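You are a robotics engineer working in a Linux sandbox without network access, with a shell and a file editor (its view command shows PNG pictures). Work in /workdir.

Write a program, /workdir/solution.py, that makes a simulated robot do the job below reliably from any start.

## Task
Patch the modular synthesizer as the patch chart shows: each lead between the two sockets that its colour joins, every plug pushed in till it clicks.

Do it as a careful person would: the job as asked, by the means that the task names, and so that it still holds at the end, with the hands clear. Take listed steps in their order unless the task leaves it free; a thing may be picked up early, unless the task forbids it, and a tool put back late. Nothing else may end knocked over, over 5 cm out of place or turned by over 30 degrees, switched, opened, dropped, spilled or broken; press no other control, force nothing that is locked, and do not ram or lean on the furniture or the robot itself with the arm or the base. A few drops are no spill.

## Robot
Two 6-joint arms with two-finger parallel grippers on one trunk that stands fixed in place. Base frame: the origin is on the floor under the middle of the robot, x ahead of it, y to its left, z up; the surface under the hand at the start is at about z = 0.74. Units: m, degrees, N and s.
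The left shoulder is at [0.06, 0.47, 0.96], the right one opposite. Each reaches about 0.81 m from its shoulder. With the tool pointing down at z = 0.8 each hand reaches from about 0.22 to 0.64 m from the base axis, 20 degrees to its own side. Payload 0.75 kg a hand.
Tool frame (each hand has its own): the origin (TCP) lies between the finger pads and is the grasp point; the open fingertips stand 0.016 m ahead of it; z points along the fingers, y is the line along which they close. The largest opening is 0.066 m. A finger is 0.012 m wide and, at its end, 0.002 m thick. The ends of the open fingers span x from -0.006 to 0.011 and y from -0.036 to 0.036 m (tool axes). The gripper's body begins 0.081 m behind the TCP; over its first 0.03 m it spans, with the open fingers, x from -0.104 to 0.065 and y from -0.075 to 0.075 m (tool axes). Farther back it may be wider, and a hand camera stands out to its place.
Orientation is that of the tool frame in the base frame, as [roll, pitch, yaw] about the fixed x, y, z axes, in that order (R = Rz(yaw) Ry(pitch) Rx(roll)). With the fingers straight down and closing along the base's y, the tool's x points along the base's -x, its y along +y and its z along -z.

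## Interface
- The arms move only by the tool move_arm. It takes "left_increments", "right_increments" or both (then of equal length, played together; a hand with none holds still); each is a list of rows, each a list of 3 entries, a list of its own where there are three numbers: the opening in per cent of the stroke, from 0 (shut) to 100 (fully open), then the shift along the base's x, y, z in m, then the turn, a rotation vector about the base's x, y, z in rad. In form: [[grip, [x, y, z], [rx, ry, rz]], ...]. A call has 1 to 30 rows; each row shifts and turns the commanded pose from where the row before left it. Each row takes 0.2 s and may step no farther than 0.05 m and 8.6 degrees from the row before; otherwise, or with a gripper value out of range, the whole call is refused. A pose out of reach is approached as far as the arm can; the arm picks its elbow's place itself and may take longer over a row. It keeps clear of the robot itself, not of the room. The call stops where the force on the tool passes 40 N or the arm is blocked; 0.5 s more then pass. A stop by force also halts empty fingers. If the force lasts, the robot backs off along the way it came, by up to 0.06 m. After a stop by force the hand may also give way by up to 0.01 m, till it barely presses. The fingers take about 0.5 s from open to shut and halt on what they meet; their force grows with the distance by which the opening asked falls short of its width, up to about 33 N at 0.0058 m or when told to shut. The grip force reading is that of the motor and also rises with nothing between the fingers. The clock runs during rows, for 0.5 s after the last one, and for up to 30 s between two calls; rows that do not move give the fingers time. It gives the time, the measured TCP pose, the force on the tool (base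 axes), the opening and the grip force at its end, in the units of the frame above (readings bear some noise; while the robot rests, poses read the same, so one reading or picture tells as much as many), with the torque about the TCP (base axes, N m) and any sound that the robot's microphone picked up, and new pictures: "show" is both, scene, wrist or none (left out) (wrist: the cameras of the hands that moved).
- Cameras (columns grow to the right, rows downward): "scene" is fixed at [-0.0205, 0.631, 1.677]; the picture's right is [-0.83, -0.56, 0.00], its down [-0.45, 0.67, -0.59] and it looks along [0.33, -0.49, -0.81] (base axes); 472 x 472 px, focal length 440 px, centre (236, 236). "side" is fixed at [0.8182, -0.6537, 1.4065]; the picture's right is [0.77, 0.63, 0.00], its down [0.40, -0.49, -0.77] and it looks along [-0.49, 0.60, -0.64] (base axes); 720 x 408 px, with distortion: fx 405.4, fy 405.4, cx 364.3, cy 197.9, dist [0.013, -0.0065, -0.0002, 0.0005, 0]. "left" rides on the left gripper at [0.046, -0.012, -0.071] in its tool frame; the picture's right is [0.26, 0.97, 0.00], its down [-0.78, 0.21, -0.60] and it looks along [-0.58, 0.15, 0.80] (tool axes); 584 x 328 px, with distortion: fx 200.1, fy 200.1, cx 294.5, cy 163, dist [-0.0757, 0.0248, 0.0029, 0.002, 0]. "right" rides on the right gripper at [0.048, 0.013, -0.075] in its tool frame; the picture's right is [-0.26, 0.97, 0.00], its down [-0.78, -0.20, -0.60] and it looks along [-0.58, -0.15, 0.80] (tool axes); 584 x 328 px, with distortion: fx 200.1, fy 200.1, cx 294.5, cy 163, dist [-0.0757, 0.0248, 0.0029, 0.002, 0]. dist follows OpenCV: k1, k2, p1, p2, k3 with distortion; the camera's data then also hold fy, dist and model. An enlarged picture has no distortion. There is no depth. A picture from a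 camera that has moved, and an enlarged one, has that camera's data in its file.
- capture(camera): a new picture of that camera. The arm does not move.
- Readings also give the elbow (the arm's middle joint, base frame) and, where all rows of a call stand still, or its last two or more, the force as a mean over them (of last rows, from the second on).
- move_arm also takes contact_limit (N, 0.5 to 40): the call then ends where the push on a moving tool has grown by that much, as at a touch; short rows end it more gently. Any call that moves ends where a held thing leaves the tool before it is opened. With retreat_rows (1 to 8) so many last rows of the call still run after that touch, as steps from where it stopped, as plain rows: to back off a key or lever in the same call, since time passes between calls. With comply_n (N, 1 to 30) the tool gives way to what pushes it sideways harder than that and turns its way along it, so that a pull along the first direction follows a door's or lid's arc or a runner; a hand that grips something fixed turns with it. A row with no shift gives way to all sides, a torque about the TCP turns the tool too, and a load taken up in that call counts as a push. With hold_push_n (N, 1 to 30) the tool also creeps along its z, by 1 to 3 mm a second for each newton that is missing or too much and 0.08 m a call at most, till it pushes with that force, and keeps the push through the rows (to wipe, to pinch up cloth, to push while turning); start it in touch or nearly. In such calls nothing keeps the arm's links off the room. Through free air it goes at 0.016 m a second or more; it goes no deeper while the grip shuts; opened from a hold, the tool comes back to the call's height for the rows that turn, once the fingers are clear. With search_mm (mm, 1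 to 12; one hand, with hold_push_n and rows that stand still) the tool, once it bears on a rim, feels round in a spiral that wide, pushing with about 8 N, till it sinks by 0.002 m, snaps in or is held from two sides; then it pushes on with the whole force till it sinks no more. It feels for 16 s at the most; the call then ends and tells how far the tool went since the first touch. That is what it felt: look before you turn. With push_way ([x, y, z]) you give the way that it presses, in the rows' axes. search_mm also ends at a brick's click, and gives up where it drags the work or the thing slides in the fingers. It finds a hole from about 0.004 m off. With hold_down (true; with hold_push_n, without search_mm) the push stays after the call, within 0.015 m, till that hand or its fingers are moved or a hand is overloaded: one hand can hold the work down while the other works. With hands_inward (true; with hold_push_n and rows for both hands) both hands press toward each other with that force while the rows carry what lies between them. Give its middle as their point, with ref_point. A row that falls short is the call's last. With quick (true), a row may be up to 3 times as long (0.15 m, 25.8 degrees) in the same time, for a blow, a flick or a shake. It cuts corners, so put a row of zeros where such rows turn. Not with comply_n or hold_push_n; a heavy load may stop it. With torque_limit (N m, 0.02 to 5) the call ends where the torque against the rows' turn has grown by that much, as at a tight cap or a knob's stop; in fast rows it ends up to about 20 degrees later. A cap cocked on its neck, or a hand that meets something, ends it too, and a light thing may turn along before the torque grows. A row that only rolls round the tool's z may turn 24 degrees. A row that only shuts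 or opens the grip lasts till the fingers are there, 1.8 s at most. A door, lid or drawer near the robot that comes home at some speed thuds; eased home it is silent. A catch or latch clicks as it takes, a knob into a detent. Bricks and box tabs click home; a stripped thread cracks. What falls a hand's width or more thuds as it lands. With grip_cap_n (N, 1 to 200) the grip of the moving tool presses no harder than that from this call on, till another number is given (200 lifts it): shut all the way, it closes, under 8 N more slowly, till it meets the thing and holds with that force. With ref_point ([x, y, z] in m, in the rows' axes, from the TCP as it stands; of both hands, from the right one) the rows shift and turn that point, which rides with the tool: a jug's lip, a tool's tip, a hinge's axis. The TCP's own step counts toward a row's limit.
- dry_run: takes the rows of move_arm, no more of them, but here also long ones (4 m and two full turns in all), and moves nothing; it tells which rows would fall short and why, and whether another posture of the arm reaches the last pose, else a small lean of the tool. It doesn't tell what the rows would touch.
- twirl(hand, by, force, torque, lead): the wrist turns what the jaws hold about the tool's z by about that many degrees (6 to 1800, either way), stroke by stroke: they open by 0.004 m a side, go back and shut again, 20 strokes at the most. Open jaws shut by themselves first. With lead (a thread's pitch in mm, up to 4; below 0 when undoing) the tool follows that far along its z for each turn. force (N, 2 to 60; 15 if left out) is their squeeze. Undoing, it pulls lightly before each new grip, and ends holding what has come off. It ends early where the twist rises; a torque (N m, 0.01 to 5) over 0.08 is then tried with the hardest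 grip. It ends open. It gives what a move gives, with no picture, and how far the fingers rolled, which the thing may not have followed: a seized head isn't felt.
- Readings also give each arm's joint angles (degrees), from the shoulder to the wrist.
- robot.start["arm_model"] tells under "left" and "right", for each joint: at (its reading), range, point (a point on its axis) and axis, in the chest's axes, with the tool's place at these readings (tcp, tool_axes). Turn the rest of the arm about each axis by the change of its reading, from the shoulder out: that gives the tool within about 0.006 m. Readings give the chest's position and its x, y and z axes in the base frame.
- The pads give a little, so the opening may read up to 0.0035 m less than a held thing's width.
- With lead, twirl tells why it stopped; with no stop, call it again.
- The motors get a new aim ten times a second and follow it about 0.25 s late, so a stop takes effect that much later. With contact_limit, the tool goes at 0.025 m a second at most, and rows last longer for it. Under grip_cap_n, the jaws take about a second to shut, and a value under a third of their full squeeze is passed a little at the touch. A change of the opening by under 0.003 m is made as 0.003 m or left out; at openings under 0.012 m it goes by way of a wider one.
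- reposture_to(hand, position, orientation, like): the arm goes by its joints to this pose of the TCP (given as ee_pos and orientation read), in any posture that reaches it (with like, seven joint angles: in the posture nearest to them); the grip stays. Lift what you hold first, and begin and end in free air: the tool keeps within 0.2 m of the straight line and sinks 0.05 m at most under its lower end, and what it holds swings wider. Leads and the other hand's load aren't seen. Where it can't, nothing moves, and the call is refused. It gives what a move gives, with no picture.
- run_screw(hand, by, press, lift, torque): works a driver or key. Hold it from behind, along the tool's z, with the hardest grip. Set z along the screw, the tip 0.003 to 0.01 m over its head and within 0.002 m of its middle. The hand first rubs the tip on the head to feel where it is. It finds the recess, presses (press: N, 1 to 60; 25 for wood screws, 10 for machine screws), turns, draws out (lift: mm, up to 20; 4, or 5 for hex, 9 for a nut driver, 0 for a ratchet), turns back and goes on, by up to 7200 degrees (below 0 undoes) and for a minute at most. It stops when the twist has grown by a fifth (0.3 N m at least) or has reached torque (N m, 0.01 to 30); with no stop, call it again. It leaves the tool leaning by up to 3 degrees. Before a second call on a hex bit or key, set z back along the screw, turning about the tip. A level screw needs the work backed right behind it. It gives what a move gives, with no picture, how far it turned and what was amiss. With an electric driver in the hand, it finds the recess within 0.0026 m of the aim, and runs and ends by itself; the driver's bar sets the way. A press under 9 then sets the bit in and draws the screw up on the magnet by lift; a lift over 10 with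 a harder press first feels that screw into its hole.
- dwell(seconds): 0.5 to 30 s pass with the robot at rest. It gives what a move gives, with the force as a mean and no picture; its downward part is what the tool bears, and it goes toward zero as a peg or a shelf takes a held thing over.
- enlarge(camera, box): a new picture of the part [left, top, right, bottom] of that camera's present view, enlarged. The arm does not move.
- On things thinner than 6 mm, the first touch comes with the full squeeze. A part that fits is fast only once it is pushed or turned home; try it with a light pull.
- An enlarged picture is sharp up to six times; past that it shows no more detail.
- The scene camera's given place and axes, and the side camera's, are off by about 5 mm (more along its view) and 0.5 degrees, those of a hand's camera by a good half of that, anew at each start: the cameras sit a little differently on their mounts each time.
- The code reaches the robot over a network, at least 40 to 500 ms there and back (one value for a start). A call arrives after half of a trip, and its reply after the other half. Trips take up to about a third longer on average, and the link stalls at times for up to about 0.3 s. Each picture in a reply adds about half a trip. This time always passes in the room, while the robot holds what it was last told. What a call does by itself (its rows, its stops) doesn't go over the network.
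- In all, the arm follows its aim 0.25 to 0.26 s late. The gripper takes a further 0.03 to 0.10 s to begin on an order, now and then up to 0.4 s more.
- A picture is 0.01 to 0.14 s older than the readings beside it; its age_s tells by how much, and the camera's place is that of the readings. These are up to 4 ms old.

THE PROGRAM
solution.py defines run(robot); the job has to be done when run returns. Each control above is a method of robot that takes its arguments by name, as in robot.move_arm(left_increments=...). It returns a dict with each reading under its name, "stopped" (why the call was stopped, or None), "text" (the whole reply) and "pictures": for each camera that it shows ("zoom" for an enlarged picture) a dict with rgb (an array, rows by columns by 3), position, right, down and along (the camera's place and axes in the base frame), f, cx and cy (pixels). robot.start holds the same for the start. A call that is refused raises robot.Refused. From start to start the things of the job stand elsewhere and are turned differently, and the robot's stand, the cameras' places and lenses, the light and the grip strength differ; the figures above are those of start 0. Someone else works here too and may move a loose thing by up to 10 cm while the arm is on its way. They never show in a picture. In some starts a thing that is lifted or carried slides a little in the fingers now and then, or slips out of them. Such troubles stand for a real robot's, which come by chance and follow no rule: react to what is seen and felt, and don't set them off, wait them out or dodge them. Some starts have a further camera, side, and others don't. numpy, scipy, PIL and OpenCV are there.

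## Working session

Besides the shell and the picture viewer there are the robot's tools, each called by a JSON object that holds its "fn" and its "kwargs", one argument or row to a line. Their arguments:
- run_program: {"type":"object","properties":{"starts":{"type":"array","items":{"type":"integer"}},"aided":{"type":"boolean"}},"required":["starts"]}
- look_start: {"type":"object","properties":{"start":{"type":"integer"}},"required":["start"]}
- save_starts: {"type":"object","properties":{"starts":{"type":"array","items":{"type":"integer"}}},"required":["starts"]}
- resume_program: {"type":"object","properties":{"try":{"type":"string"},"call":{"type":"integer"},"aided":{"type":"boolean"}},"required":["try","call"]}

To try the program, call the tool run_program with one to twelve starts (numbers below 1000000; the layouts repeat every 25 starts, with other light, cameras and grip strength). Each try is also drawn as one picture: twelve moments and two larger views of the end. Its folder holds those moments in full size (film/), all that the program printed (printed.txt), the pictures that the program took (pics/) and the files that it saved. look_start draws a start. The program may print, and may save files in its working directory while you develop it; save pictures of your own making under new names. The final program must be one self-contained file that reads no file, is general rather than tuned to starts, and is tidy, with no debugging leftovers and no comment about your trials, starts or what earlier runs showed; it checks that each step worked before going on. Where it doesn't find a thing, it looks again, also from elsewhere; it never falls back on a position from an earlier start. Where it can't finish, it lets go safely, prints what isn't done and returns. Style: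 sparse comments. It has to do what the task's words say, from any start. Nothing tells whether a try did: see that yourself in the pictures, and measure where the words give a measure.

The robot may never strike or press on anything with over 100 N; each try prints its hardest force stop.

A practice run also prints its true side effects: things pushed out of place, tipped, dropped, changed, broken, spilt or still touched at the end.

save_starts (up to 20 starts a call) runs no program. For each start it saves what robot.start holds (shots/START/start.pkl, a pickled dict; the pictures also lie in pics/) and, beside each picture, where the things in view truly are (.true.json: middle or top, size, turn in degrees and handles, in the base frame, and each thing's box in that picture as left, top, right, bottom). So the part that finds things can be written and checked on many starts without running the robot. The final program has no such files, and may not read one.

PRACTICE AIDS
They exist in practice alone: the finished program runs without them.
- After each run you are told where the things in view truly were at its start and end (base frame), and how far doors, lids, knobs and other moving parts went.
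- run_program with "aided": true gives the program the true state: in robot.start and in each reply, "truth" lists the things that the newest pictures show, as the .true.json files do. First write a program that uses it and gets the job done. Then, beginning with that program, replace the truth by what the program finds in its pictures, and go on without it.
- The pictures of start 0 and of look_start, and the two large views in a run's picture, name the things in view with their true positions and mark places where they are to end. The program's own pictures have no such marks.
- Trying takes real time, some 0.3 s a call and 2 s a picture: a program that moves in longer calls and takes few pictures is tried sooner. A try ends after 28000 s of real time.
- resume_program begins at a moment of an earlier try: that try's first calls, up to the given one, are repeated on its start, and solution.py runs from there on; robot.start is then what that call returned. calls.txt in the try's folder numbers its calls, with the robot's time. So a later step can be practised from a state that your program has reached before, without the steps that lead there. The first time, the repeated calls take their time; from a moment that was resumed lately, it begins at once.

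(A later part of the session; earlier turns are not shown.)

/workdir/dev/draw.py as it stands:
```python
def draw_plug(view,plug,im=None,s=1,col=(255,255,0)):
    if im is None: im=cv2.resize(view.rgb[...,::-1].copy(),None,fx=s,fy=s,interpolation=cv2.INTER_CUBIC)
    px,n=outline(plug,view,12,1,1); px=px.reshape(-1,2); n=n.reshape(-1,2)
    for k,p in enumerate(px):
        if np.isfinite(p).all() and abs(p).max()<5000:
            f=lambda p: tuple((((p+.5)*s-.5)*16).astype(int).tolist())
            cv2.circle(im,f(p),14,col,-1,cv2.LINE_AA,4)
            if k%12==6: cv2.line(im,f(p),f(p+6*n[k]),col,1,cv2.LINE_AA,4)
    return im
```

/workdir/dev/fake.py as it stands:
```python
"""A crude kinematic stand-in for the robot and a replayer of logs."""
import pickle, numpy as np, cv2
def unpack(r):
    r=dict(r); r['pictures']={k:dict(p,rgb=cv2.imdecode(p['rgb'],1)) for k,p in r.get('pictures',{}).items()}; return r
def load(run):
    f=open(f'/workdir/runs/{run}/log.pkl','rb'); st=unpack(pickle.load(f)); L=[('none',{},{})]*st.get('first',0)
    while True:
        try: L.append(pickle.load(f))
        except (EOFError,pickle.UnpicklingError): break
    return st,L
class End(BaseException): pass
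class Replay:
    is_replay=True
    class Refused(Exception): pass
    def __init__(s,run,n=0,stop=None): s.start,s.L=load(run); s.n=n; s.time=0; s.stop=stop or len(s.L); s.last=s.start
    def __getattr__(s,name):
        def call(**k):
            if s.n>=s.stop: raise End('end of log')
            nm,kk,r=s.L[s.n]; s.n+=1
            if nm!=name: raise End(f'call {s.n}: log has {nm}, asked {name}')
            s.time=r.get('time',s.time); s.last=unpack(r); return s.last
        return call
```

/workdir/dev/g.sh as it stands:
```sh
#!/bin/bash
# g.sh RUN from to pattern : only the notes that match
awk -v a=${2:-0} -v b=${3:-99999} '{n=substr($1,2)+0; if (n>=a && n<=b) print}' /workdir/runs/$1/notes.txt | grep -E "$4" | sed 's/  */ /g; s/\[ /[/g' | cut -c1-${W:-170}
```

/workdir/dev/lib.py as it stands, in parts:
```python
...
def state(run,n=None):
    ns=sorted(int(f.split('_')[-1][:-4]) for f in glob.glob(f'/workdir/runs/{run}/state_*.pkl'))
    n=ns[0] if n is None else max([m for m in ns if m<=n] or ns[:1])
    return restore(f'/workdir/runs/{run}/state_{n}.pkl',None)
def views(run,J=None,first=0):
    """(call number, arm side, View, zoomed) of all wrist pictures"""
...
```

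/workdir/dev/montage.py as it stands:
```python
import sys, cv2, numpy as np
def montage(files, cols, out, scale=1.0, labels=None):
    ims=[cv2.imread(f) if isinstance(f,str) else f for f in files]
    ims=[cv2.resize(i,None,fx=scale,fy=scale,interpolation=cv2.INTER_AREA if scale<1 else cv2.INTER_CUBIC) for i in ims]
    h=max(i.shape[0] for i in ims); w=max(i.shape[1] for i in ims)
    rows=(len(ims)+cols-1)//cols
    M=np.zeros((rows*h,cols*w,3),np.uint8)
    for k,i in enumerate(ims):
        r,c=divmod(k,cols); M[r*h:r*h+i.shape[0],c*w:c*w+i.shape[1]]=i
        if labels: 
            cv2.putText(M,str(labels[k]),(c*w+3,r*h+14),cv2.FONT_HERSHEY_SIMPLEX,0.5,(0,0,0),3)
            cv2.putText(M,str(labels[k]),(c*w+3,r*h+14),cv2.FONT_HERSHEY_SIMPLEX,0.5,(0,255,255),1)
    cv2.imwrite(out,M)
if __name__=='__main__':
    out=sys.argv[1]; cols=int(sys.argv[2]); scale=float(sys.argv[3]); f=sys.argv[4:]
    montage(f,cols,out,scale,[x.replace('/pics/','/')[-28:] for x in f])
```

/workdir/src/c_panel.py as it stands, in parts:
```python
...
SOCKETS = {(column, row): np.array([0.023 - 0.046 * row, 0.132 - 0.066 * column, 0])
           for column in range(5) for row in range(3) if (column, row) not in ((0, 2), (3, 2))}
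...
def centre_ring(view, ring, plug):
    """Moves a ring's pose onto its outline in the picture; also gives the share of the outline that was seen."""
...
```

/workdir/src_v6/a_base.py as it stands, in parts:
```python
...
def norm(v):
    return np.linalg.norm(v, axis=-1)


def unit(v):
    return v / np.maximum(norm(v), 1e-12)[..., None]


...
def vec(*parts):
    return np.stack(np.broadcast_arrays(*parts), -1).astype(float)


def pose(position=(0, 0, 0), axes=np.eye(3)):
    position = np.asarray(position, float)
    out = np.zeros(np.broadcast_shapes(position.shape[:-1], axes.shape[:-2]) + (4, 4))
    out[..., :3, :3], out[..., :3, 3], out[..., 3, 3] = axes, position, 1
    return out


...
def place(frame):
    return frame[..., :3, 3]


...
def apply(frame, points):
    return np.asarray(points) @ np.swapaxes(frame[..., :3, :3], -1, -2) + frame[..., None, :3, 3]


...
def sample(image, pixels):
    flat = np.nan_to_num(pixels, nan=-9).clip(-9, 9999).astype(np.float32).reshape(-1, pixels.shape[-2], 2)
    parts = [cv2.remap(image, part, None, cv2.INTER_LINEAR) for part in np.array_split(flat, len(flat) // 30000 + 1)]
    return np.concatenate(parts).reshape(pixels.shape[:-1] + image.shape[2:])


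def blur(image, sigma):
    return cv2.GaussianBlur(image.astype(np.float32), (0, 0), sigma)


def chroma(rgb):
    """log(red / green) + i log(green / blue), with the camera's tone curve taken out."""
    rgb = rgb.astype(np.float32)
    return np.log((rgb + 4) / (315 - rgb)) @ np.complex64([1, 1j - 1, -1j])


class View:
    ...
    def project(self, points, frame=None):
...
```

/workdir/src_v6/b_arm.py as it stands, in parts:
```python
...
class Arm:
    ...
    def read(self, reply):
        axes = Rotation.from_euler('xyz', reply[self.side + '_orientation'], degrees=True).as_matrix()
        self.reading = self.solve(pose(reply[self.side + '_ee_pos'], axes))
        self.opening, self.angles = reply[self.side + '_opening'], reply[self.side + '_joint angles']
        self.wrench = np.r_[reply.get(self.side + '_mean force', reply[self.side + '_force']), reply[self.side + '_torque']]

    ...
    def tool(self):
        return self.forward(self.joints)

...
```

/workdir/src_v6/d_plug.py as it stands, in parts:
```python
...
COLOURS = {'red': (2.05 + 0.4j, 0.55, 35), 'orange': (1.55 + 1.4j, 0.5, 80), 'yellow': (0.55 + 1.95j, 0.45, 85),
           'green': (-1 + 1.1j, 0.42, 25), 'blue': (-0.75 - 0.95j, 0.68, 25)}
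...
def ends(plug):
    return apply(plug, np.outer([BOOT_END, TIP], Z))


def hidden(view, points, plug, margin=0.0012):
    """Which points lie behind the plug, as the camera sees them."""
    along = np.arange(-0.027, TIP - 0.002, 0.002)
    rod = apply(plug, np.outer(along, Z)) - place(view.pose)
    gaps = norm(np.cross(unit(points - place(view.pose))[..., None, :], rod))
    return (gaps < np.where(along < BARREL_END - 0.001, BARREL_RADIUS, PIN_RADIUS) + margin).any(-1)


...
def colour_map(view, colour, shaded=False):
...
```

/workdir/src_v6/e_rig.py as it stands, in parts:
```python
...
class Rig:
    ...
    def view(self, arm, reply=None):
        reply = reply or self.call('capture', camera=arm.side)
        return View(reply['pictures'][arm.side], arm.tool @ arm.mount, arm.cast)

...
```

View /workdir/view/m1.png

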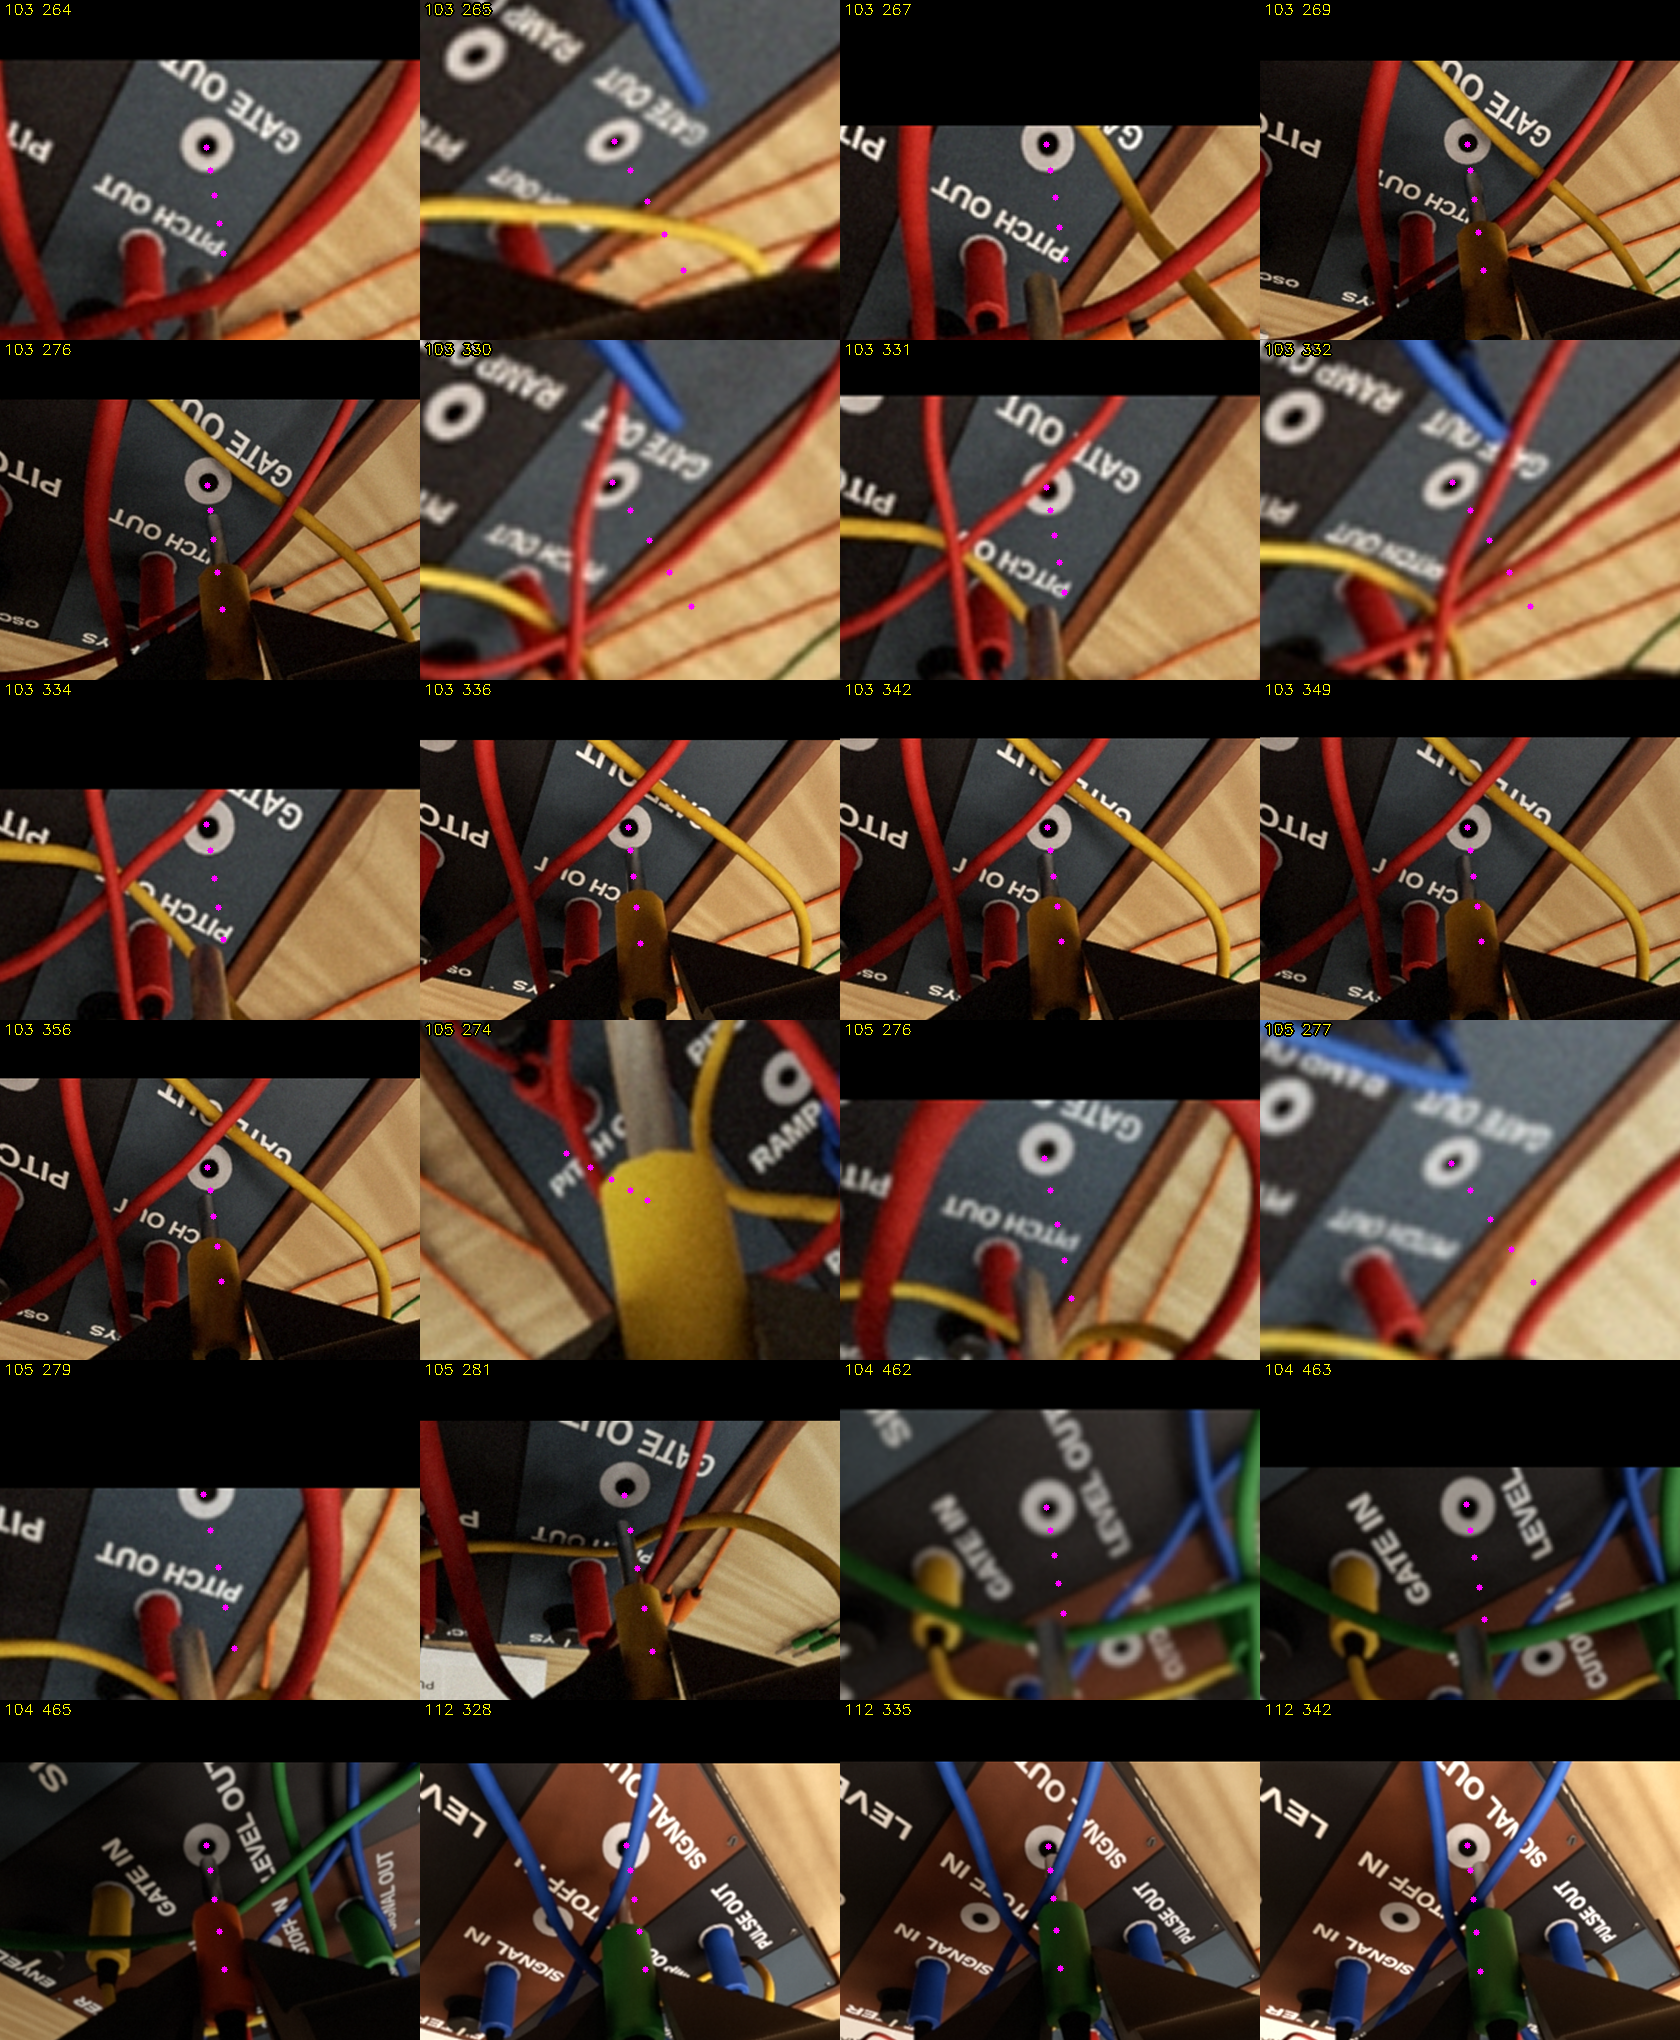

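```bash
cd /workdir/runs; for r in 01[6-9]_* 020_*; do if grep -q "on boot" $r/notes.txt 2>/dev/null; then echo "== $r"; grep -E "stands|on boot|rebound|TROUBLE" $r/notes.txt | grep -B2 -A3 "on boot" | sed 's/  */ /g; s/\[ /[/g' | cut -c1-90 | tr '\n' ';'; echo; fi; done; cat 020_*/notes.txt | grep rebound | awk '{print $NF}' | sort -n | uniq -c | tr '\n' ';'
```

```text
== 016_start27
[75 174s] stands (1, 0) [0.06 0.59 -4.93] 1.09;[77 178s] on boot 6.20;[111 236s] stands (0, 0) [0.37 0.61 -9.35] 1.10;[113 240s] on boot 5.90;
== 018_start53
[202 498s] TROUBLE the blue plug is not where it was;[264 636s] stands (1, 2) [0.3 0.73 -4.15] 1.07;[266 641s] on boot 5.40;[300 724s] TROUBLE no loose yellow plug was found;[343 822s] TROUBLE the plug was not seen in the left hand;[347 832s] TROUBLE a straight move is out of reach;[388 924s] stands (3, 0) [0.68 0.05 -4.63] 1.03;[390 929s] on boot 5.40;[398 952s] TROUBLE the right arm was stopped: stopped in row 6 (right hand): the force on ;[401 954s] stands (3, 0) [0.86 0.15 -5.34] 1.00;[404 961s] on boot 2.40;[414 987s] TROUBLE the plug did not click;[417 990s] stands (3, 0) [0.94 0.13 -4.68] 0.98;[420 997s] on boot 3.10;[430 1023s] TROUBLE the plug did not click;[440 1044s] TROUBLE the right hand missed the plug;[450 1064s] TROUBLE the right hand missed the plug;
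== 019_start7
[342 725s] rebound 0.07 25;[350 743s] stands (0, 1) [0.79 0.06 -2.5 ] 1.31;[353 748s] on boot 5.80;[356 756s] rebound -0.10 14;[397 856s] TROUBLE the green lead is caught;[419 903s] rebound 0.19 23;--;[636 1367s] rebound 0.30 25;[643 1380s] stands (4, 1) [-0.45 -0.67 -4.67] 1.18;[646 1385s] on boot 5.80;[653 1404s] rebound 0.61 32;[657 1414s] TROUBLE the plug did not click;[661 1418s] stands (4, 1) [-0.04 -1.04 -0.83] 1.36;[664 1422s] on boot 6.70;[671 1442s] rebound 0.70 32;[678 1458s] stands (1, 2) [0.33 0.17 -0.11] 1.60;[679 1458s] stands (0, 1) [0.14 0.28 -0.07] 1.45;
== 020_start103
[289 648s] rebound 0.21 25;[299 667s] stands (0, 1) [0.75 0. -2.51] 1.56;[302 672s] on boot 5.80;[310 694s] rebound 0.73 32;[320 714s] stands (0, 1) [0.8 0.12 -2.39] 1.76;[324 722s] TROUBLE the plug did not click;
== 020_start104
[381 827s] rebound 0.41 25;[388 841s] stands (2, 2) [0.5 -0.35 -4.5 ] 1.49;[391 846s] on boot 5.90;[394 854s] rebound 0.09 14;[421 912s] rebound -0.00 17;[478 1039s] rebound -0.01 25;[485 1054s] stands (3, 1) [0.36 -0.64 -5.37] 1.39;[488 1059s] on boot 6.10;[495 1080s] rebound 0.19 32;[524 1142s] rebound 0.10 20;[531 1160s] stands (2, 0) [-0.4 0.7 1.7] 1.75;
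== 020_start105
[295 780s] rebound 0.40 25;[303 801s] stands (0, 1) [0.44 -0.35 -3.63] 1.15;[306 807s] on boot 6.20;[313 830s] rebound 2.39 32;[320 846s] stands (0, 1) [0.63 0.33 -4.83] 1.56;[324 856s] TROUBLE the left arm fell short: stopped in row 11 (left hand): the force on th;--;[427 1089s] rebound 0.92 25;[435 1110s] stands (0, 1) [0.06 1.25 -3.7 ] 1.66;[438 1116s] on boot 5.90;[445 1139s] rebound 1.59 32;[452 1155s] stands (0, 1) [0.04 0.49 -4.63] 1.51;[456 1166s] TROUBLE the left arm fell short: stopped in row 11 (left hand): the force on t;
== 020_start106
[678 1435s] stands (4, 1) [0.17 0.31 -35.9 ] 0.31;[685 1453s] stands (2, 0) [-0.97 0.03 -12.16] 1.15;[688 1459s] on boot 0.00;[691 1467s] rebound 0.07 14;[701 1486s] stands (2, 0) [-0.66 -0.5 -8.13] 1.51;[705 1495s] TROUBLE the left arm fell short: stopped in row 12 (left hand): the held thing;--;[755 1600s] TROUBLE the right arm fell short: stopped in row 13 (right hand): the held thi;[767 1618s] stands (2, 2) [1.48 -1.7 -21.93] 0.86;[770 1623s] on boot 0.00;[773 1631s] rebound -0.11 14;[783 1655s] stands (2, 2) [-0.43 -0.45 -13.82] 0.17;[783 1655s] TROUBLE the plug does not stand in its socket;
      3 12;      3 14;     48 17;     43 20;     14 23;      9 25;      4 32;
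```

```bash
cd /workdir/dev; W=150 ./g.sh 020_start105 312 345 '.' | grep -v 'plan' | head -40; W=150 ./g.sh 020_start103 320 326 '.' ; W=150 ./g.sh 020_start104 500 520 'miss|gripped|TROUBLE|stands' ; W=150 ./g.sh 020_start112 378 400 'miss|gripped|TROUBLE|stands'
```

```text
[312 828s] press 32 [-1.24 0.29 2.97] [-1.4 1.6 35. ] 5
[313 830s] rebound 2.39 32
[315 833s] miss left [2.61 0.56 0.7 ] [-0.05 0.09 -0.43 0.03 0.05 0.04] [5.9 -5. -2.1]
[316 840s] miss left [4.29 0.98 1.68] [-0.04 0.12 -0.57 -0.08 -0.33 0.17] [0.7 -0.4 -3.9]
[317 840s] checkpoint
[318 843s] miss left [1.38 1.11 -2.26] [-0.03 0.48 -0.38 -0.02 -0.16 -0.26] [0.6 0. 2.3]
[318 843s] rings 6 6
[319 846s] miss left [2.91 -0.26 -0.23] [0.26 0.22 -0.51 -0.55 -0.04 0.64] [1.4 -2.3 2.9]
[320 846s] stands (0, 1) [0.63 0.33 -4.83] 1.56
[321 849s] miss left [5.28 -1.06 0.6 ] [0.27 0.05 -0.46 0.08 -0.45 -0.03] [-5.8 4.8 2. ]
[322 851s] miss left [1.82 -0.83 0.35] [0.27 -0. -0.2 -0.63 -0.06 0.63] [-2.2 2.8 1.4]
[323 852s] gripped left 13.60 [3.43 0.78 7.34]
[324 856s] # stopped in row 11 (left hand): the force on the tool passed its limit at 40 N (the readings are from after the stop); the commanded pose 
[324 856s] TROUBLE the left arm fell short: stopped in row 11 (left hand): the force on the tool passed its limit at 40 N (the readings are from after
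[327 860s] # None ['stops so far: 1, the hardest at 40 N']
[327 860s] miss left [18.51 -3.2 30.23] [0.38 -3.69 -0.4 0.56 0.82 0.36] [12.2 -14.4 -29.3]
[328 863s] # stopped in row 9 (left hand): the force on the tool passed its limit at 40 N (the readings are from after the stop); the commanded pose i
[328 863s] TROUBLE the left arm fell short: stopped in row 9 (left hand): the force on the tool passed its limit at 40 N (the readings are from after 
[331 867s] # None ['stops so far: 2, the hardest at 40 N']
[331 867s] miss left [11.36 -1.15 31.48] [0.07 -3.39 -0.93 0.16 2.22 0.31] [11.7 -12.6 -26.9]
[332 870s] # stopped in row 9 (left hand): the force on the tool passed its limit at 40 N (the readings are from after the stop); the commanded pose i
[332 870s] TROUBLE the left arm fell short: stopped in row 9 (left hand): the force on the tool passed its limit at 40 N (the readings are from after 
[335 874s] # None ['stops so far: 3, the hardest at 40 N']
[335 874s] miss left [1.97 0.03 5.31] [0.02 -0.43 -0.39 -0.01 0.41 0.42] [-1.4 0.1 -3.5]
[336 877s] # None ['stops so far: 3, the hardest at 40 N']
[336 877s] miss left [-0.78 2.42 1.61] [-0.17 0.1 -0.46 -0.37 0.6 0.47] [1.1 -0.8 -4.8]
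[336 877s] put down left [395.99 230.29 768.29] [45.07 22.6 173.41] 3.31
[337 879s] resync left [-0.03 -0. -0.08 -0.05 0.18 0.08]
[338 884s] # None ['stops so far: 3, the hardest at 40 N']
[338 884s] miss left [1.62 0.11 -0.71] [-0.19 0.12 0.34 0.51 -0.37 -0.15] [2. -1.1 1.6]
[339 888s] # None ['stops so far: 3, the hardest at 40 N']
[339 888s] miss left [-0.2 2.28 -4.92] [0.55 0.36 0.12 -0.13 -0.34 -0.18] [-4.2 3.2 8. ]
[340 890s] # None ['stops so far: 3, the hardest at 40 N']
[341 892s] # None ['stops so far: 3, the hardest at 40 N']
[341 892s] miss left [-1.29 -3.08 3.09] [-0.11 -0.3 -0.35 0.1 0.16 0.55] [-0.7 1.4 -4.1]
[341 892s] checkpoint
[342 897s] # None ['stops so far: 3, the hardest at 40 N']
[342 897s] miss left [-0.64 -1.53 -0.39] [0.26 -0.06 0.18 -0.08 -0.13 -0.06] [4.9 -3.7 -0.8]
[342 897s] spot yellow [377.56 217.46 745.45] [0.89 -0.45 -0.01] 1.14
[342 897s] find yellow [0.42 0.22 0.75] [array([377.56, 217.46, 745.45])] 0
[320 714s] stands (0, 1) [0.8 0.12 -2.39] 1.76
[321 717s] miss right [-0.75 -0.74 -2.25] [-0.05 0.28 -0.05 0.52 -0.21 -0.62] [-4.2 -7.8 2.4]
[322 718s] miss right [-0.51 -0.65 -0.22] [0.02 -0.02 0.12 0.19 -0.08 -0.31] [-4.7 -7.3 2.5]
[323 719s] gripped right 13.60 [5.91 0.64 7.84]
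[324 722s] miss right [26.49 5.23 34.42] [-0.47 -3.58 -0.71 -0.22 0.29 -0.15] [4.5 10.3 -23.7]
[324 722s] TROUBLE the plug did not click
[500 1091s] miss left [0.4 1.14 -2.85] [-0.06 0.51 -0.37 -0.34 -0.04 -0.23] [-6.6 8. -3.6]
[502 1098s] miss right [0.26 0.91 -0.87] [-0.05 0.27 -0.31 0.05 0.05 -0.6 ] [-0.8 -10.1 -2.3]
[504 1100s] miss right [-2.19 0.97 -0.51] [-0.08 0.26 -0.45 -0.39 0.09 -0.23] [-1.4 -9.1 -2.1]
[505 1102s] miss right [-2.18 0.1 -0.51] [-0.1 0.32 -0.62 -0.24 0.48 -0.24] [0.5 1.4 2.5]
[507 1103s] gripped right 13.30 [7.46 -0.05 8.16]
[509 1106s] miss left [-2.61 3.74 7.01] [-0.09 -0.67 -0.38 0.06 -0.13 -0.15] [-3.9 2.4 -3. ]
[511 1110s] miss left [-1.84 1.99 0.77] [-0.36 -0.38 0.25 -0.09 0.06 -0.09] [5.4 -1.3 0.3]
[512 1116s] miss right [1.59 -0.27 2.4 ] [-0.15 -0.24 -0.15 0.48 0.32 -0.01] [5.6 2.9 0.3]
[515 1121s] miss right [2.9 0.29 1.03] [0.3 -0.09 -0.35 -0.4 0.03 0.52] [-2.8 -2.1 1.3]
[517 1123s] miss right [0.42 0.58 0.48] [-0.06 -0.06 0.01 0.18 -0.1 -0.2 ] [-5.1 -2.4 0.1]
[518 1125s] miss right [0.33 0.21 -0.57] [-0.07 0.19 -0.17 0.3 0.17 -0.34] [0.4 0.2 2.2]
```

```bash
cd /workdir/dev; cat lib.py | head -60; cat tl.py | head -40; grep -c sweep ../runs/01[6-9]_*/notes.txt ../runs/020_*/notes.txt | grep -v ':0' | sed 's/..\/runs\///; s/\/notes.txt//' | tr '\n' ' '
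```

```text
"""from lib import *: all of src plus the harness, for offline work"""
import glob,sys,os,pickle
sys.path.insert(0,'/workdir/dev')
exec(''.join(open(f).read() for f in sorted(glob.glob('/workdir/src/[a-z]_*.py'))).replace('def run(robot):','def real_run(robot):'))
exec(open('/workdir/dev/harness.py').read())
exec(open('/workdir/dev/draw.py').read())
from fake import load,unpack,Replay,End
from montage import montage
def note(*a):
    if os.environ.get('ECHO'): print(*[('%.2f' % x) if isinstance(x, float) else str(x) for x in a])
def state(run,n=None):
    ns=sorted(int(f.split('_')[-1][:-4]) for f in glob.glob(f'/workdir/runs/{run}/state_*.pkl'))
    n=ns[0] if n is None else max([m for m in ns if m<=n] or ns[:1])
    return restore(f'/workdir/runs/{run}/state_{n}.pkl',None)
def views(run,J=None,first=0):
    """(call number, arm side, View, zoomed) of all wrist pictures"""
    st,L=load(run); J=J or state(run); cast={}
    for i,(n,k,r) in enumerate(L,1):
        if 'left_ee_pos' in r:
            for a in J.arms: a.read(r)
        for c in('left','right'):
            if c in r.get('pictures',{}) and c not in cast: cast[c]=colour_cast(unpack(r)['pictures'][c]['rgb'])
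        if i<first: continue
        for c,p in unpack(r)['pictures'].items():
            side=k['camera'] if c=='zoom' else c
            if side in('left','right'):
                a=getattr(J,side); yield i,side,View(p,a.tool@a.mount,getattr(a,'cast',0) or cast.get(side,0)),c=='zoom'
def true_plug(t):
    d=np.array([np.sin(t['yaw']*DEG),-np.cos(t['yaw']*DEG),0]); 
    return d
from closelib import *
from multiprocessing import Pool
def one(i):
    d=S[i]; v=cview(d); base=facing(d['p'],unit(d['a'])); ray=unit(d['p']-place(v.pose)); table=place(d['panel'])[2]-PANEL_HEIGHT
    out=[]
    for rise,slope in ((0.012,0.2),(0.025,0.5)):
        def model(x): return pose(x[...,:1]*ray/ray[2])@near(base)(x[...,:5]*[0,1,1,1,1])
        plug,score=fit_plug(v,d['colour'],model,[rise,0.003,0.006,0.1,slope])
        c=apply(plug,[[0,0,0.00975]])[0]; out+= [(c[2]-table)*1000,np.arccos(-axis(plug)[2])/DEG,score]
    return [(d['truth']['centre'][2]-0.74)*1000,d['truth']['tilt'],d['score']]+out
if __name__=='__main__':
    with Pool(2) as p: R=np.array(p.map(one,range(len(S))))
    flat=R[:,0]<8.6; print(len(R),flat.sum())
    for k in (3,6): print(np.percentile(R[flat,k]-R[flat,0],[0,2,10,50,90,98,100]),np.percentile(R[flat,k+1]-R[flat,1],[0,2,10,50,90,98,100]),np.percentile(R[flat,k+2]-R[flat,2],[2,50,98]))
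    pickle.dump(R,open("tl.pkl","wb"))
019_start4:4 020_start103:5 020_start104:4 020_start105:6 020_start106:5 020_start107:3 020_start109:4 020_start112:3 020_start116:3 020_start121:8 020_start124:2 
```

```bash
cd /workdir/dev; export OMP_NUM_THREADS=1; cat > linelib.py <<'EOF'
"""collects all line-up pictures"""
from lib import *
import re
out=[]
for d in sorted(glob.glob('/workdir/runs/019_*')+glob.glob('/workdir/runs/020_*')):
    run=os.path.basename(d); notes=open(d+'/notes.txt').read().split('\n')
    rings={int(l[1:].split()[0]):l for l in notes if re.match(r'\[\d+ \d+s\] ring ',l)}
    sweeps={int(l[1:].split()[0]):l for l in notes if re.match(r'\[\d+ \d+s\] sweep ',l)}
    J=state(run)
    for i,s,v,z in views(run,J):
        if i in rings and z:
            K=state(run,i); a=getattr(K,s); tool=getattr(J,s).tool
            if a.hold is None: continue
            plug=tool@a.hold; key=min(SOCKETS,key=lambda k:norm(apply(K.panel,[SOCKETS[k]])[0]-ends(plug)[1]))
            ring=K.panel@pose(SOCKETS[key]); seen,share=centre_ring(v,ring,plug)
            out.append(dict(run=run,i=i,rgb=v.rgb,view=v,key=key,ring=seen if share>.3 else ring,plug=plug,colour=K.colour,sweep=i in sweeps))
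pickle.dump([{**d,'view':d['view'].__dict__} for d in out],open('line.pkl','wb')); print(len(out),sum(d['sweep'] for d in out))
EOF
python3 linelib.py; cat > lv.py <<'EOF'
from lib import *
S=pickle.load(open('line.pkl','rb'))
for d in S: v=View.__new__(View); v.__dict__=d['view']; d['view']=v
def tile(d,size=240,half=0.035):
    v=d['view']; p=place(d['ring'])+0.012*Z; c=v.project(p); k=size/2/(v.f[0]*half/norm(p-place(v.pose)))
    return cv2.warpAffine(v.rgb[...,::-1].copy(),np.array([[k,0,size/2-k*c[0]],[0,k,size/2-k*c[1]]]),(size,size),flags=cv2.INTER_CUBIC)
if __name__=='__main__':
    sel=[j for j,d in enumerate(S) if d['sweep'] or j and S[j-1]['sweep']]
    montage([tile(S[j],200) for j in sel],9,'/workdir/view/m1.png',1.0,[f"{S[j]['run'][9:]} {S[j]['i']} {'S' if S[j]['sweep'] else ''}" for j in sel]); print(len(sel))
EOF
python3 lv.py
```

```text
255 47
69
```

View /workdir/view/m1.png

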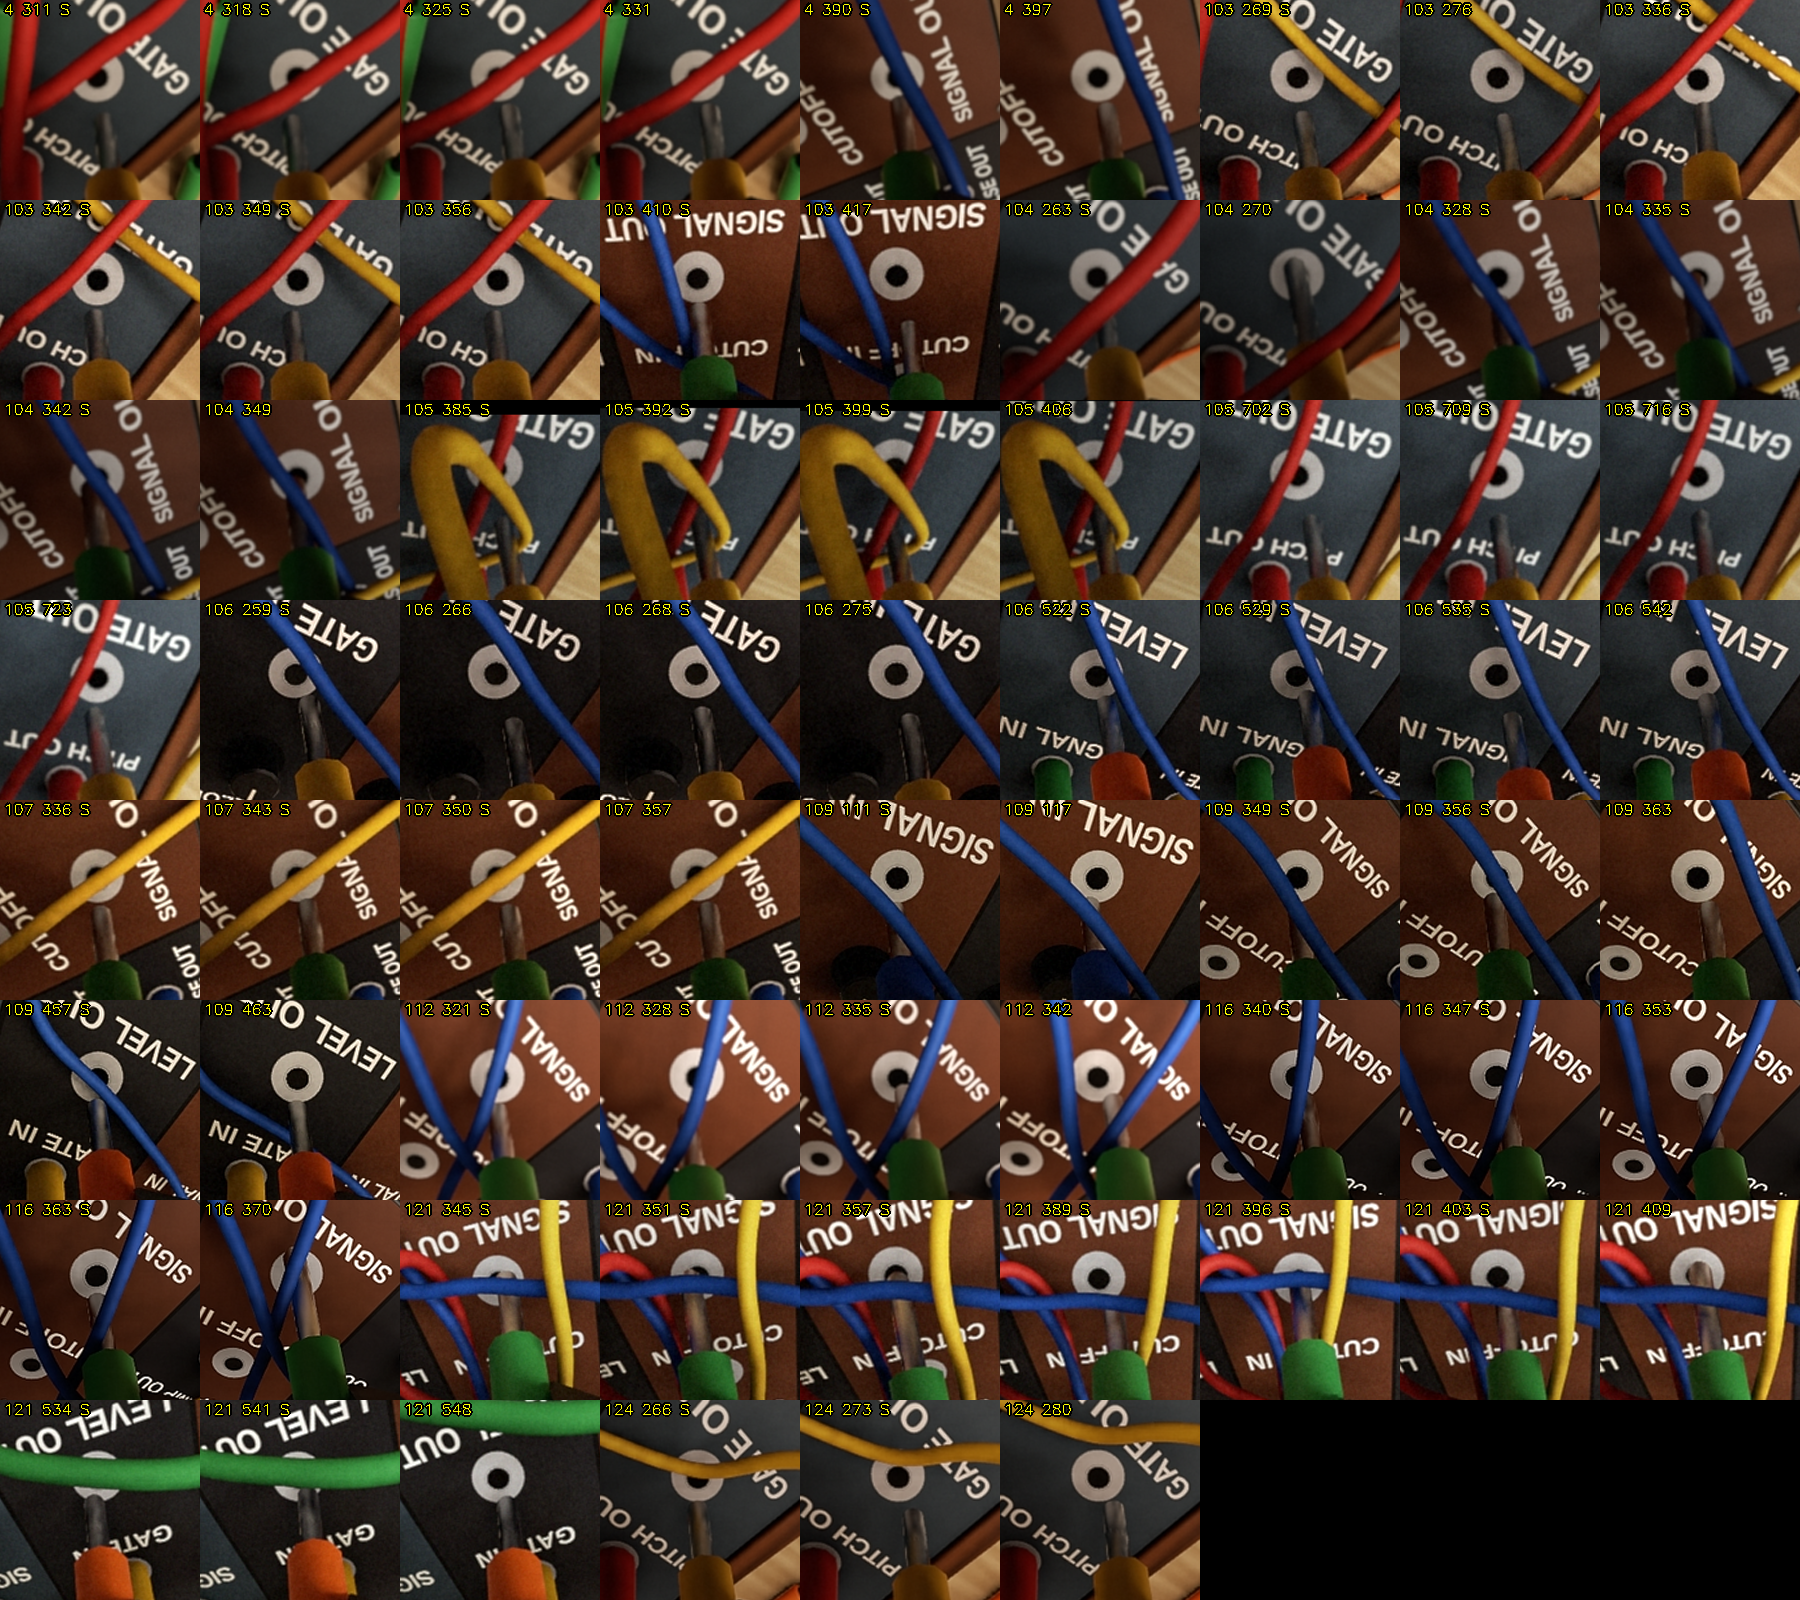

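```bash
cd /workdir/dev; export OMP_NUM_THREADS=1; cat > lw.py <<'EOF'
from lv import *
def cab(view, ring, plug):
    steps = vec(*np.mgrid[-0.016:0.0161:0.0004, -0.016:0.0161:0.0004], 0).reshape(-1, 3)
    steps = steps[(norm(steps) < 0.016) & ~hidden(view, place(ring) + steps, plug, 0.0018)]
    band = abs(norm(steps) - 0.0062) < 0.0016
    if band.sum() < 160: return None
    rgb = sample(blur(view.rgb, 0.8), view.project(place(ring) + steps))
    tint = chroma(rgb)
    white = tint[band][np.argsort(-rgb[band].min(1))[:80]].mean()
    odd = tint[band & (abs(tint - white) > 0.55)]
    if len(odd) < 16: return None
    cable = steps[abs(tint - odd[abs(odd[:, None] - odd).sum(1).argmin()]) < 0.5]
    w,V=np.linalg.eigh(np.cov(cable[:, :2].T, bias=True)); across=np.r_[V[:,0],0]; along=np.r_[V[:,1],0]
    cnt=np.bincount(((cable@along+0.016)/0.002).astype(int)); width=np.median(cnt[cnt>0])*0.0004**2/0.002
    # colour map based
    cm=max((sample(colour_map(view,c),view.project(place(ring)+cable)[None])[0].mean(),c) for c in COLOURS)
    m=sample(colour_map(view,cm[1]),view.project(place(ring)+steps)[None])[0]
    cnt=np.bincount(((steps@along+0.016)/0.002).astype(int),m); w2=np.median(cnt[cnt>3])*0.0004**2/0.002 if (cnt>3).any() else 0
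    sight=unit(place(ring)-place(view.pose)); k=abs(np.cross(along,sight)[2]*0+unit(np.cross(along,sight))@across)
    return np.round([abs(cable.mean(0)@across)*1000,width*1000*k,w2*1000*k,np.sqrt(12*w[0])*1000*k],1),cm[1],round(float(cm[0]),2)
for d in S:
    r=cab(d['view'],d['ring'],d['plug'])
    if r is not None and d['sweep']: print(d['run'][9:],d['i'],*r,end=' | ')
EOF
python3 lw.py
```

```text
4 311 [4.9 5.1 5.7 5.6] red 1.0 | 4 318 [3.3 5.6 5.9 5.9] red 0.99 | 4 325 [1.7 5.5 5.7 5.6] red 0.99 | 4 390 [2.2 4.4 4.8 4.9] blue 0.98 | 103 269 [8.6 2.2 3.5 5.7] yellow 0.67 | 103 336 [6.6 3.9 4.3 4.1] red 0.99 | 103 342 [7.  4.  4.3 4.1] red 0.99 | 103 349 [7.1 4.1 4.2 4.1] red 0.99 | 103 410 [8.7 3.6 4.4 5.2] blue 0.88 | 104 263 [8.4 4.9 5.5 7.1] red 1.0 | 104 328 [4.6 3.9 4.3 4.7] blue 0.96 | 104 335 [3.5 3.9 4.  4.1] blue 0.98 | 104 342 [0.5 3.9 4.  4.2] blue 0.97 | 105 385 [ 3.9  5.9  5.8 10.9] yellow 0.97 | 105 392 [3.5 5.6 5.3 7. ] yellow 0.94 | 105 399 [4.5 6.  5.5 6.6] yellow 0.94 | 105 702 [3.4 3.8 4.  4.4] red 0.98 | 105 709 [3.8 3.8 4.  4.4] red 0.97 | 105 716 [4.8 3.7 3.9 4.2] red 0.98 | 106 259 [5.5 4.8 5.  5. ] blue 0.99 | 106 268 [7.7 4.7 5.  5.2] blue 0.99 | 106 522 [5.9 4.  4.2 4.1] blue 0.98 | 106 529 [5.9 3.9 4.1 4. ] blue 0.98 | 106 535 [8.5 4.6 4.5 4.8] blue 0.95 | 107 336 [1.2 4.7 4.4 5.5] yellow 0.91 | 107 343 [1.4 4.9 4.4 5.5] yellow 0.89 | 107 350 [0.9 4.8 4.4 5.5] yellow 0.92 | 109 111 [9.8 5.3 5.2 5.3] blue 0.97 | 109 349 [5.5 4.8 5.2 5.2] blue 0.98 | 109 356 [0.1 4.4 4.7 4.5] blue 0.99 | 109 457 [1.5 4.2 4.2 4.7] blue 0.94 | 112 321 [1.  3.8 4.1 4.3] blue 0.98 | 112 328 [2.2 4.6 4.8 5. ] blue 0.98 | 112 335 [7.5 4.1 4.4 4.2] blue 0.99 | 116 340 [1.5 4.5 4.7 4.8] blue 0.96 | 116 347 [5.3 4.5 4.7 4.7] blue 0.97 | 116 363 [8.2 4.1 4.6 4.1] blue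 1.0 | 121 345 [1.8 4.2 4.8 4.5] blue 1.0 | 121 351 [3.2 4.4 5.1 4.6] blue 1.0 | 121 357 [5.5 4.6 5.1 4.6] blue 1.0 | 121 389 [8.1 2.9 4.  4. ] blue 0.99 | 121 396 [0.  3.6 4.1 4.2] blue 0.99 | 121 403 [7.1 3.4 3.6 4.3] blue 0.99 | 121 534 [1.5 7.8 8.6 8.1] green 1.0 | 121 541 [2.1 7.4 8.1 7.7] green 1.0 | 124 266 [3.2 3.5 3.5 4.6] yellow 0.95 | 124 273 [7.  3.1 3.5 3.6] yellow 0.99 | 
```

```bash
cd /workdir/dev; W=170 ./g.sh 020_start118 0 2000 'TROUBLE|review|stands' | head -50; cat ../runs/020_start118/printed.txt | head
```

```text
[488 1084s] review [(1, 1), (2, 1), (2, 2), (4, 2)]
[489 1084s] stands (2, 0) [-0.17 0.49 -1.25] 1.69
[490 1084s] stands (1, 2) [0.09 0.7 -2.11] 1.57
[491 1084s] stands (1, 0) [-0.1 0.7 -1.7] 1.65
[492 1084s] stands (0, 0) [0.05 1.13 -1.87] 0.89
[493 1084s] stands (0, 1) [0.13 0.72 -1.53] 1.82
[494 1089s] review [(1, 1), (2, 1), (4, 2)]
[495 1089s] stands (0, 0) [-0.04 1.58 -2.6 ] 1.20
[497 1096s] review [(1, 1), (2, 1)]
[498 1096s] stands (3, 0) [0.5 0.1 0.16] 0.86
[499 1096s] stands (4, 0) [0.14 -0.03 -0.06] 1.57
[500 1096s] stands (3, 1) [0.37 -0.27 -1.17] 1.68
[501 1096s] stands (4, 1) [0.28 -0.16 -0.77] 1.60
[502 1100s] review [(1, 1), (2, 1)]
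[503 1100s] stands (3, 0) [0.26 -0.34 -0.87] 1.66
[517 1136s] TROUBLE the green plug is not where it was
[531 1169s] TROUBLE the green plug is not where it was
[553 1228s] TROUBLE the green plug is not where it was
[567 1261s] TROUBLE the green plug is not where it was
[581 1296s] TROUBLE the green plug is not where it was
[595 1330s] TROUBLE the green plug is not where it was
[599 1338s] review [(1, 1), (2, 1), (4, 2)]
[600 1338s] stands (2, 0) [-0.33 0.67 1.43] 1.21
[601 1338s] stands (1, 2) [-0.01 0.83 -1.51] 1.55
[602 1338s] stands (1, 0) [-0.21 0.95 -0.99] 1.59
[603 1338s] stands (0, 0) [-0.04 1.31 -10.55] 0.81
[604 1338s] stands (0, 1) [0.11 1. -0.51] 1.80
[605 1343s] review [(1, 1), (2, 1), (4, 2)]
[606 1343s] stands (0, 0) [0.24 0.59 -3.57] 1.19
[608 1351s] review [(1, 1)]
[609 1351s] stands (3, 0) [0.53 0.07 1.28] 1.27
[610 1351s] stands (4, 0) [0.22 0.08 0.13] 1.56
[611 1351s] stands (3, 1) [0.73 0.01 -1.05] 1.67
[612 1351s] stands (4, 1) [0.5 0.08 -1.03] 1.60
[613 1356s] review [(1, 1)]
[623 1384s] TROUBLE the green plug is not where it was
[637 1421s] TROUBLE the green plug is not where it was
[653 1457s] TROUBLE the green plug is not where it was
[670 1494s] TROUBLE the green plug is not where it was
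[690 1539s] TROUBLE the green plug is not where it was
[703 1570s] TROUBLE the green plug is not where it was
[708 1584s] review [(1, 1), (2, 1), (4, 2)]
[709 1584s] stands (2, 0) [-0.29 0.71 0.31] 1.49
[710 1584s] stands (1, 2) [-0. 0.83 -2.14] 1.50
[711 1584s] stands (1, 0) [-0.13 0.8 -1.88] 1.61
[712 1584s] stands (0, 0) [-0. 0.98 -4.64] 0.79
[713 1584s] stands (0, 1) [0.16 0.83 -1.63] 1.81
[714 1589s] review [(1, 1), (2, 1), (4, 2)]
[715 1589s] stands (0, 0) [0.23 0.73 -3.03] 1.21
[717 1597s] review [(1, 1)]
green lead: the green plug is not where it was
green lead: the green plug is not where it was
green lead: the green plug is not where it was
green lead: the green plug is not where it was
green lead: the green plug is not where it was
green lead: the green plug is not where it was
green lead: the green plug is not where it was
green lead: the green plug is not where it was
green lead: the green plug is not where it was
green lead: the green plug is not where it was
```

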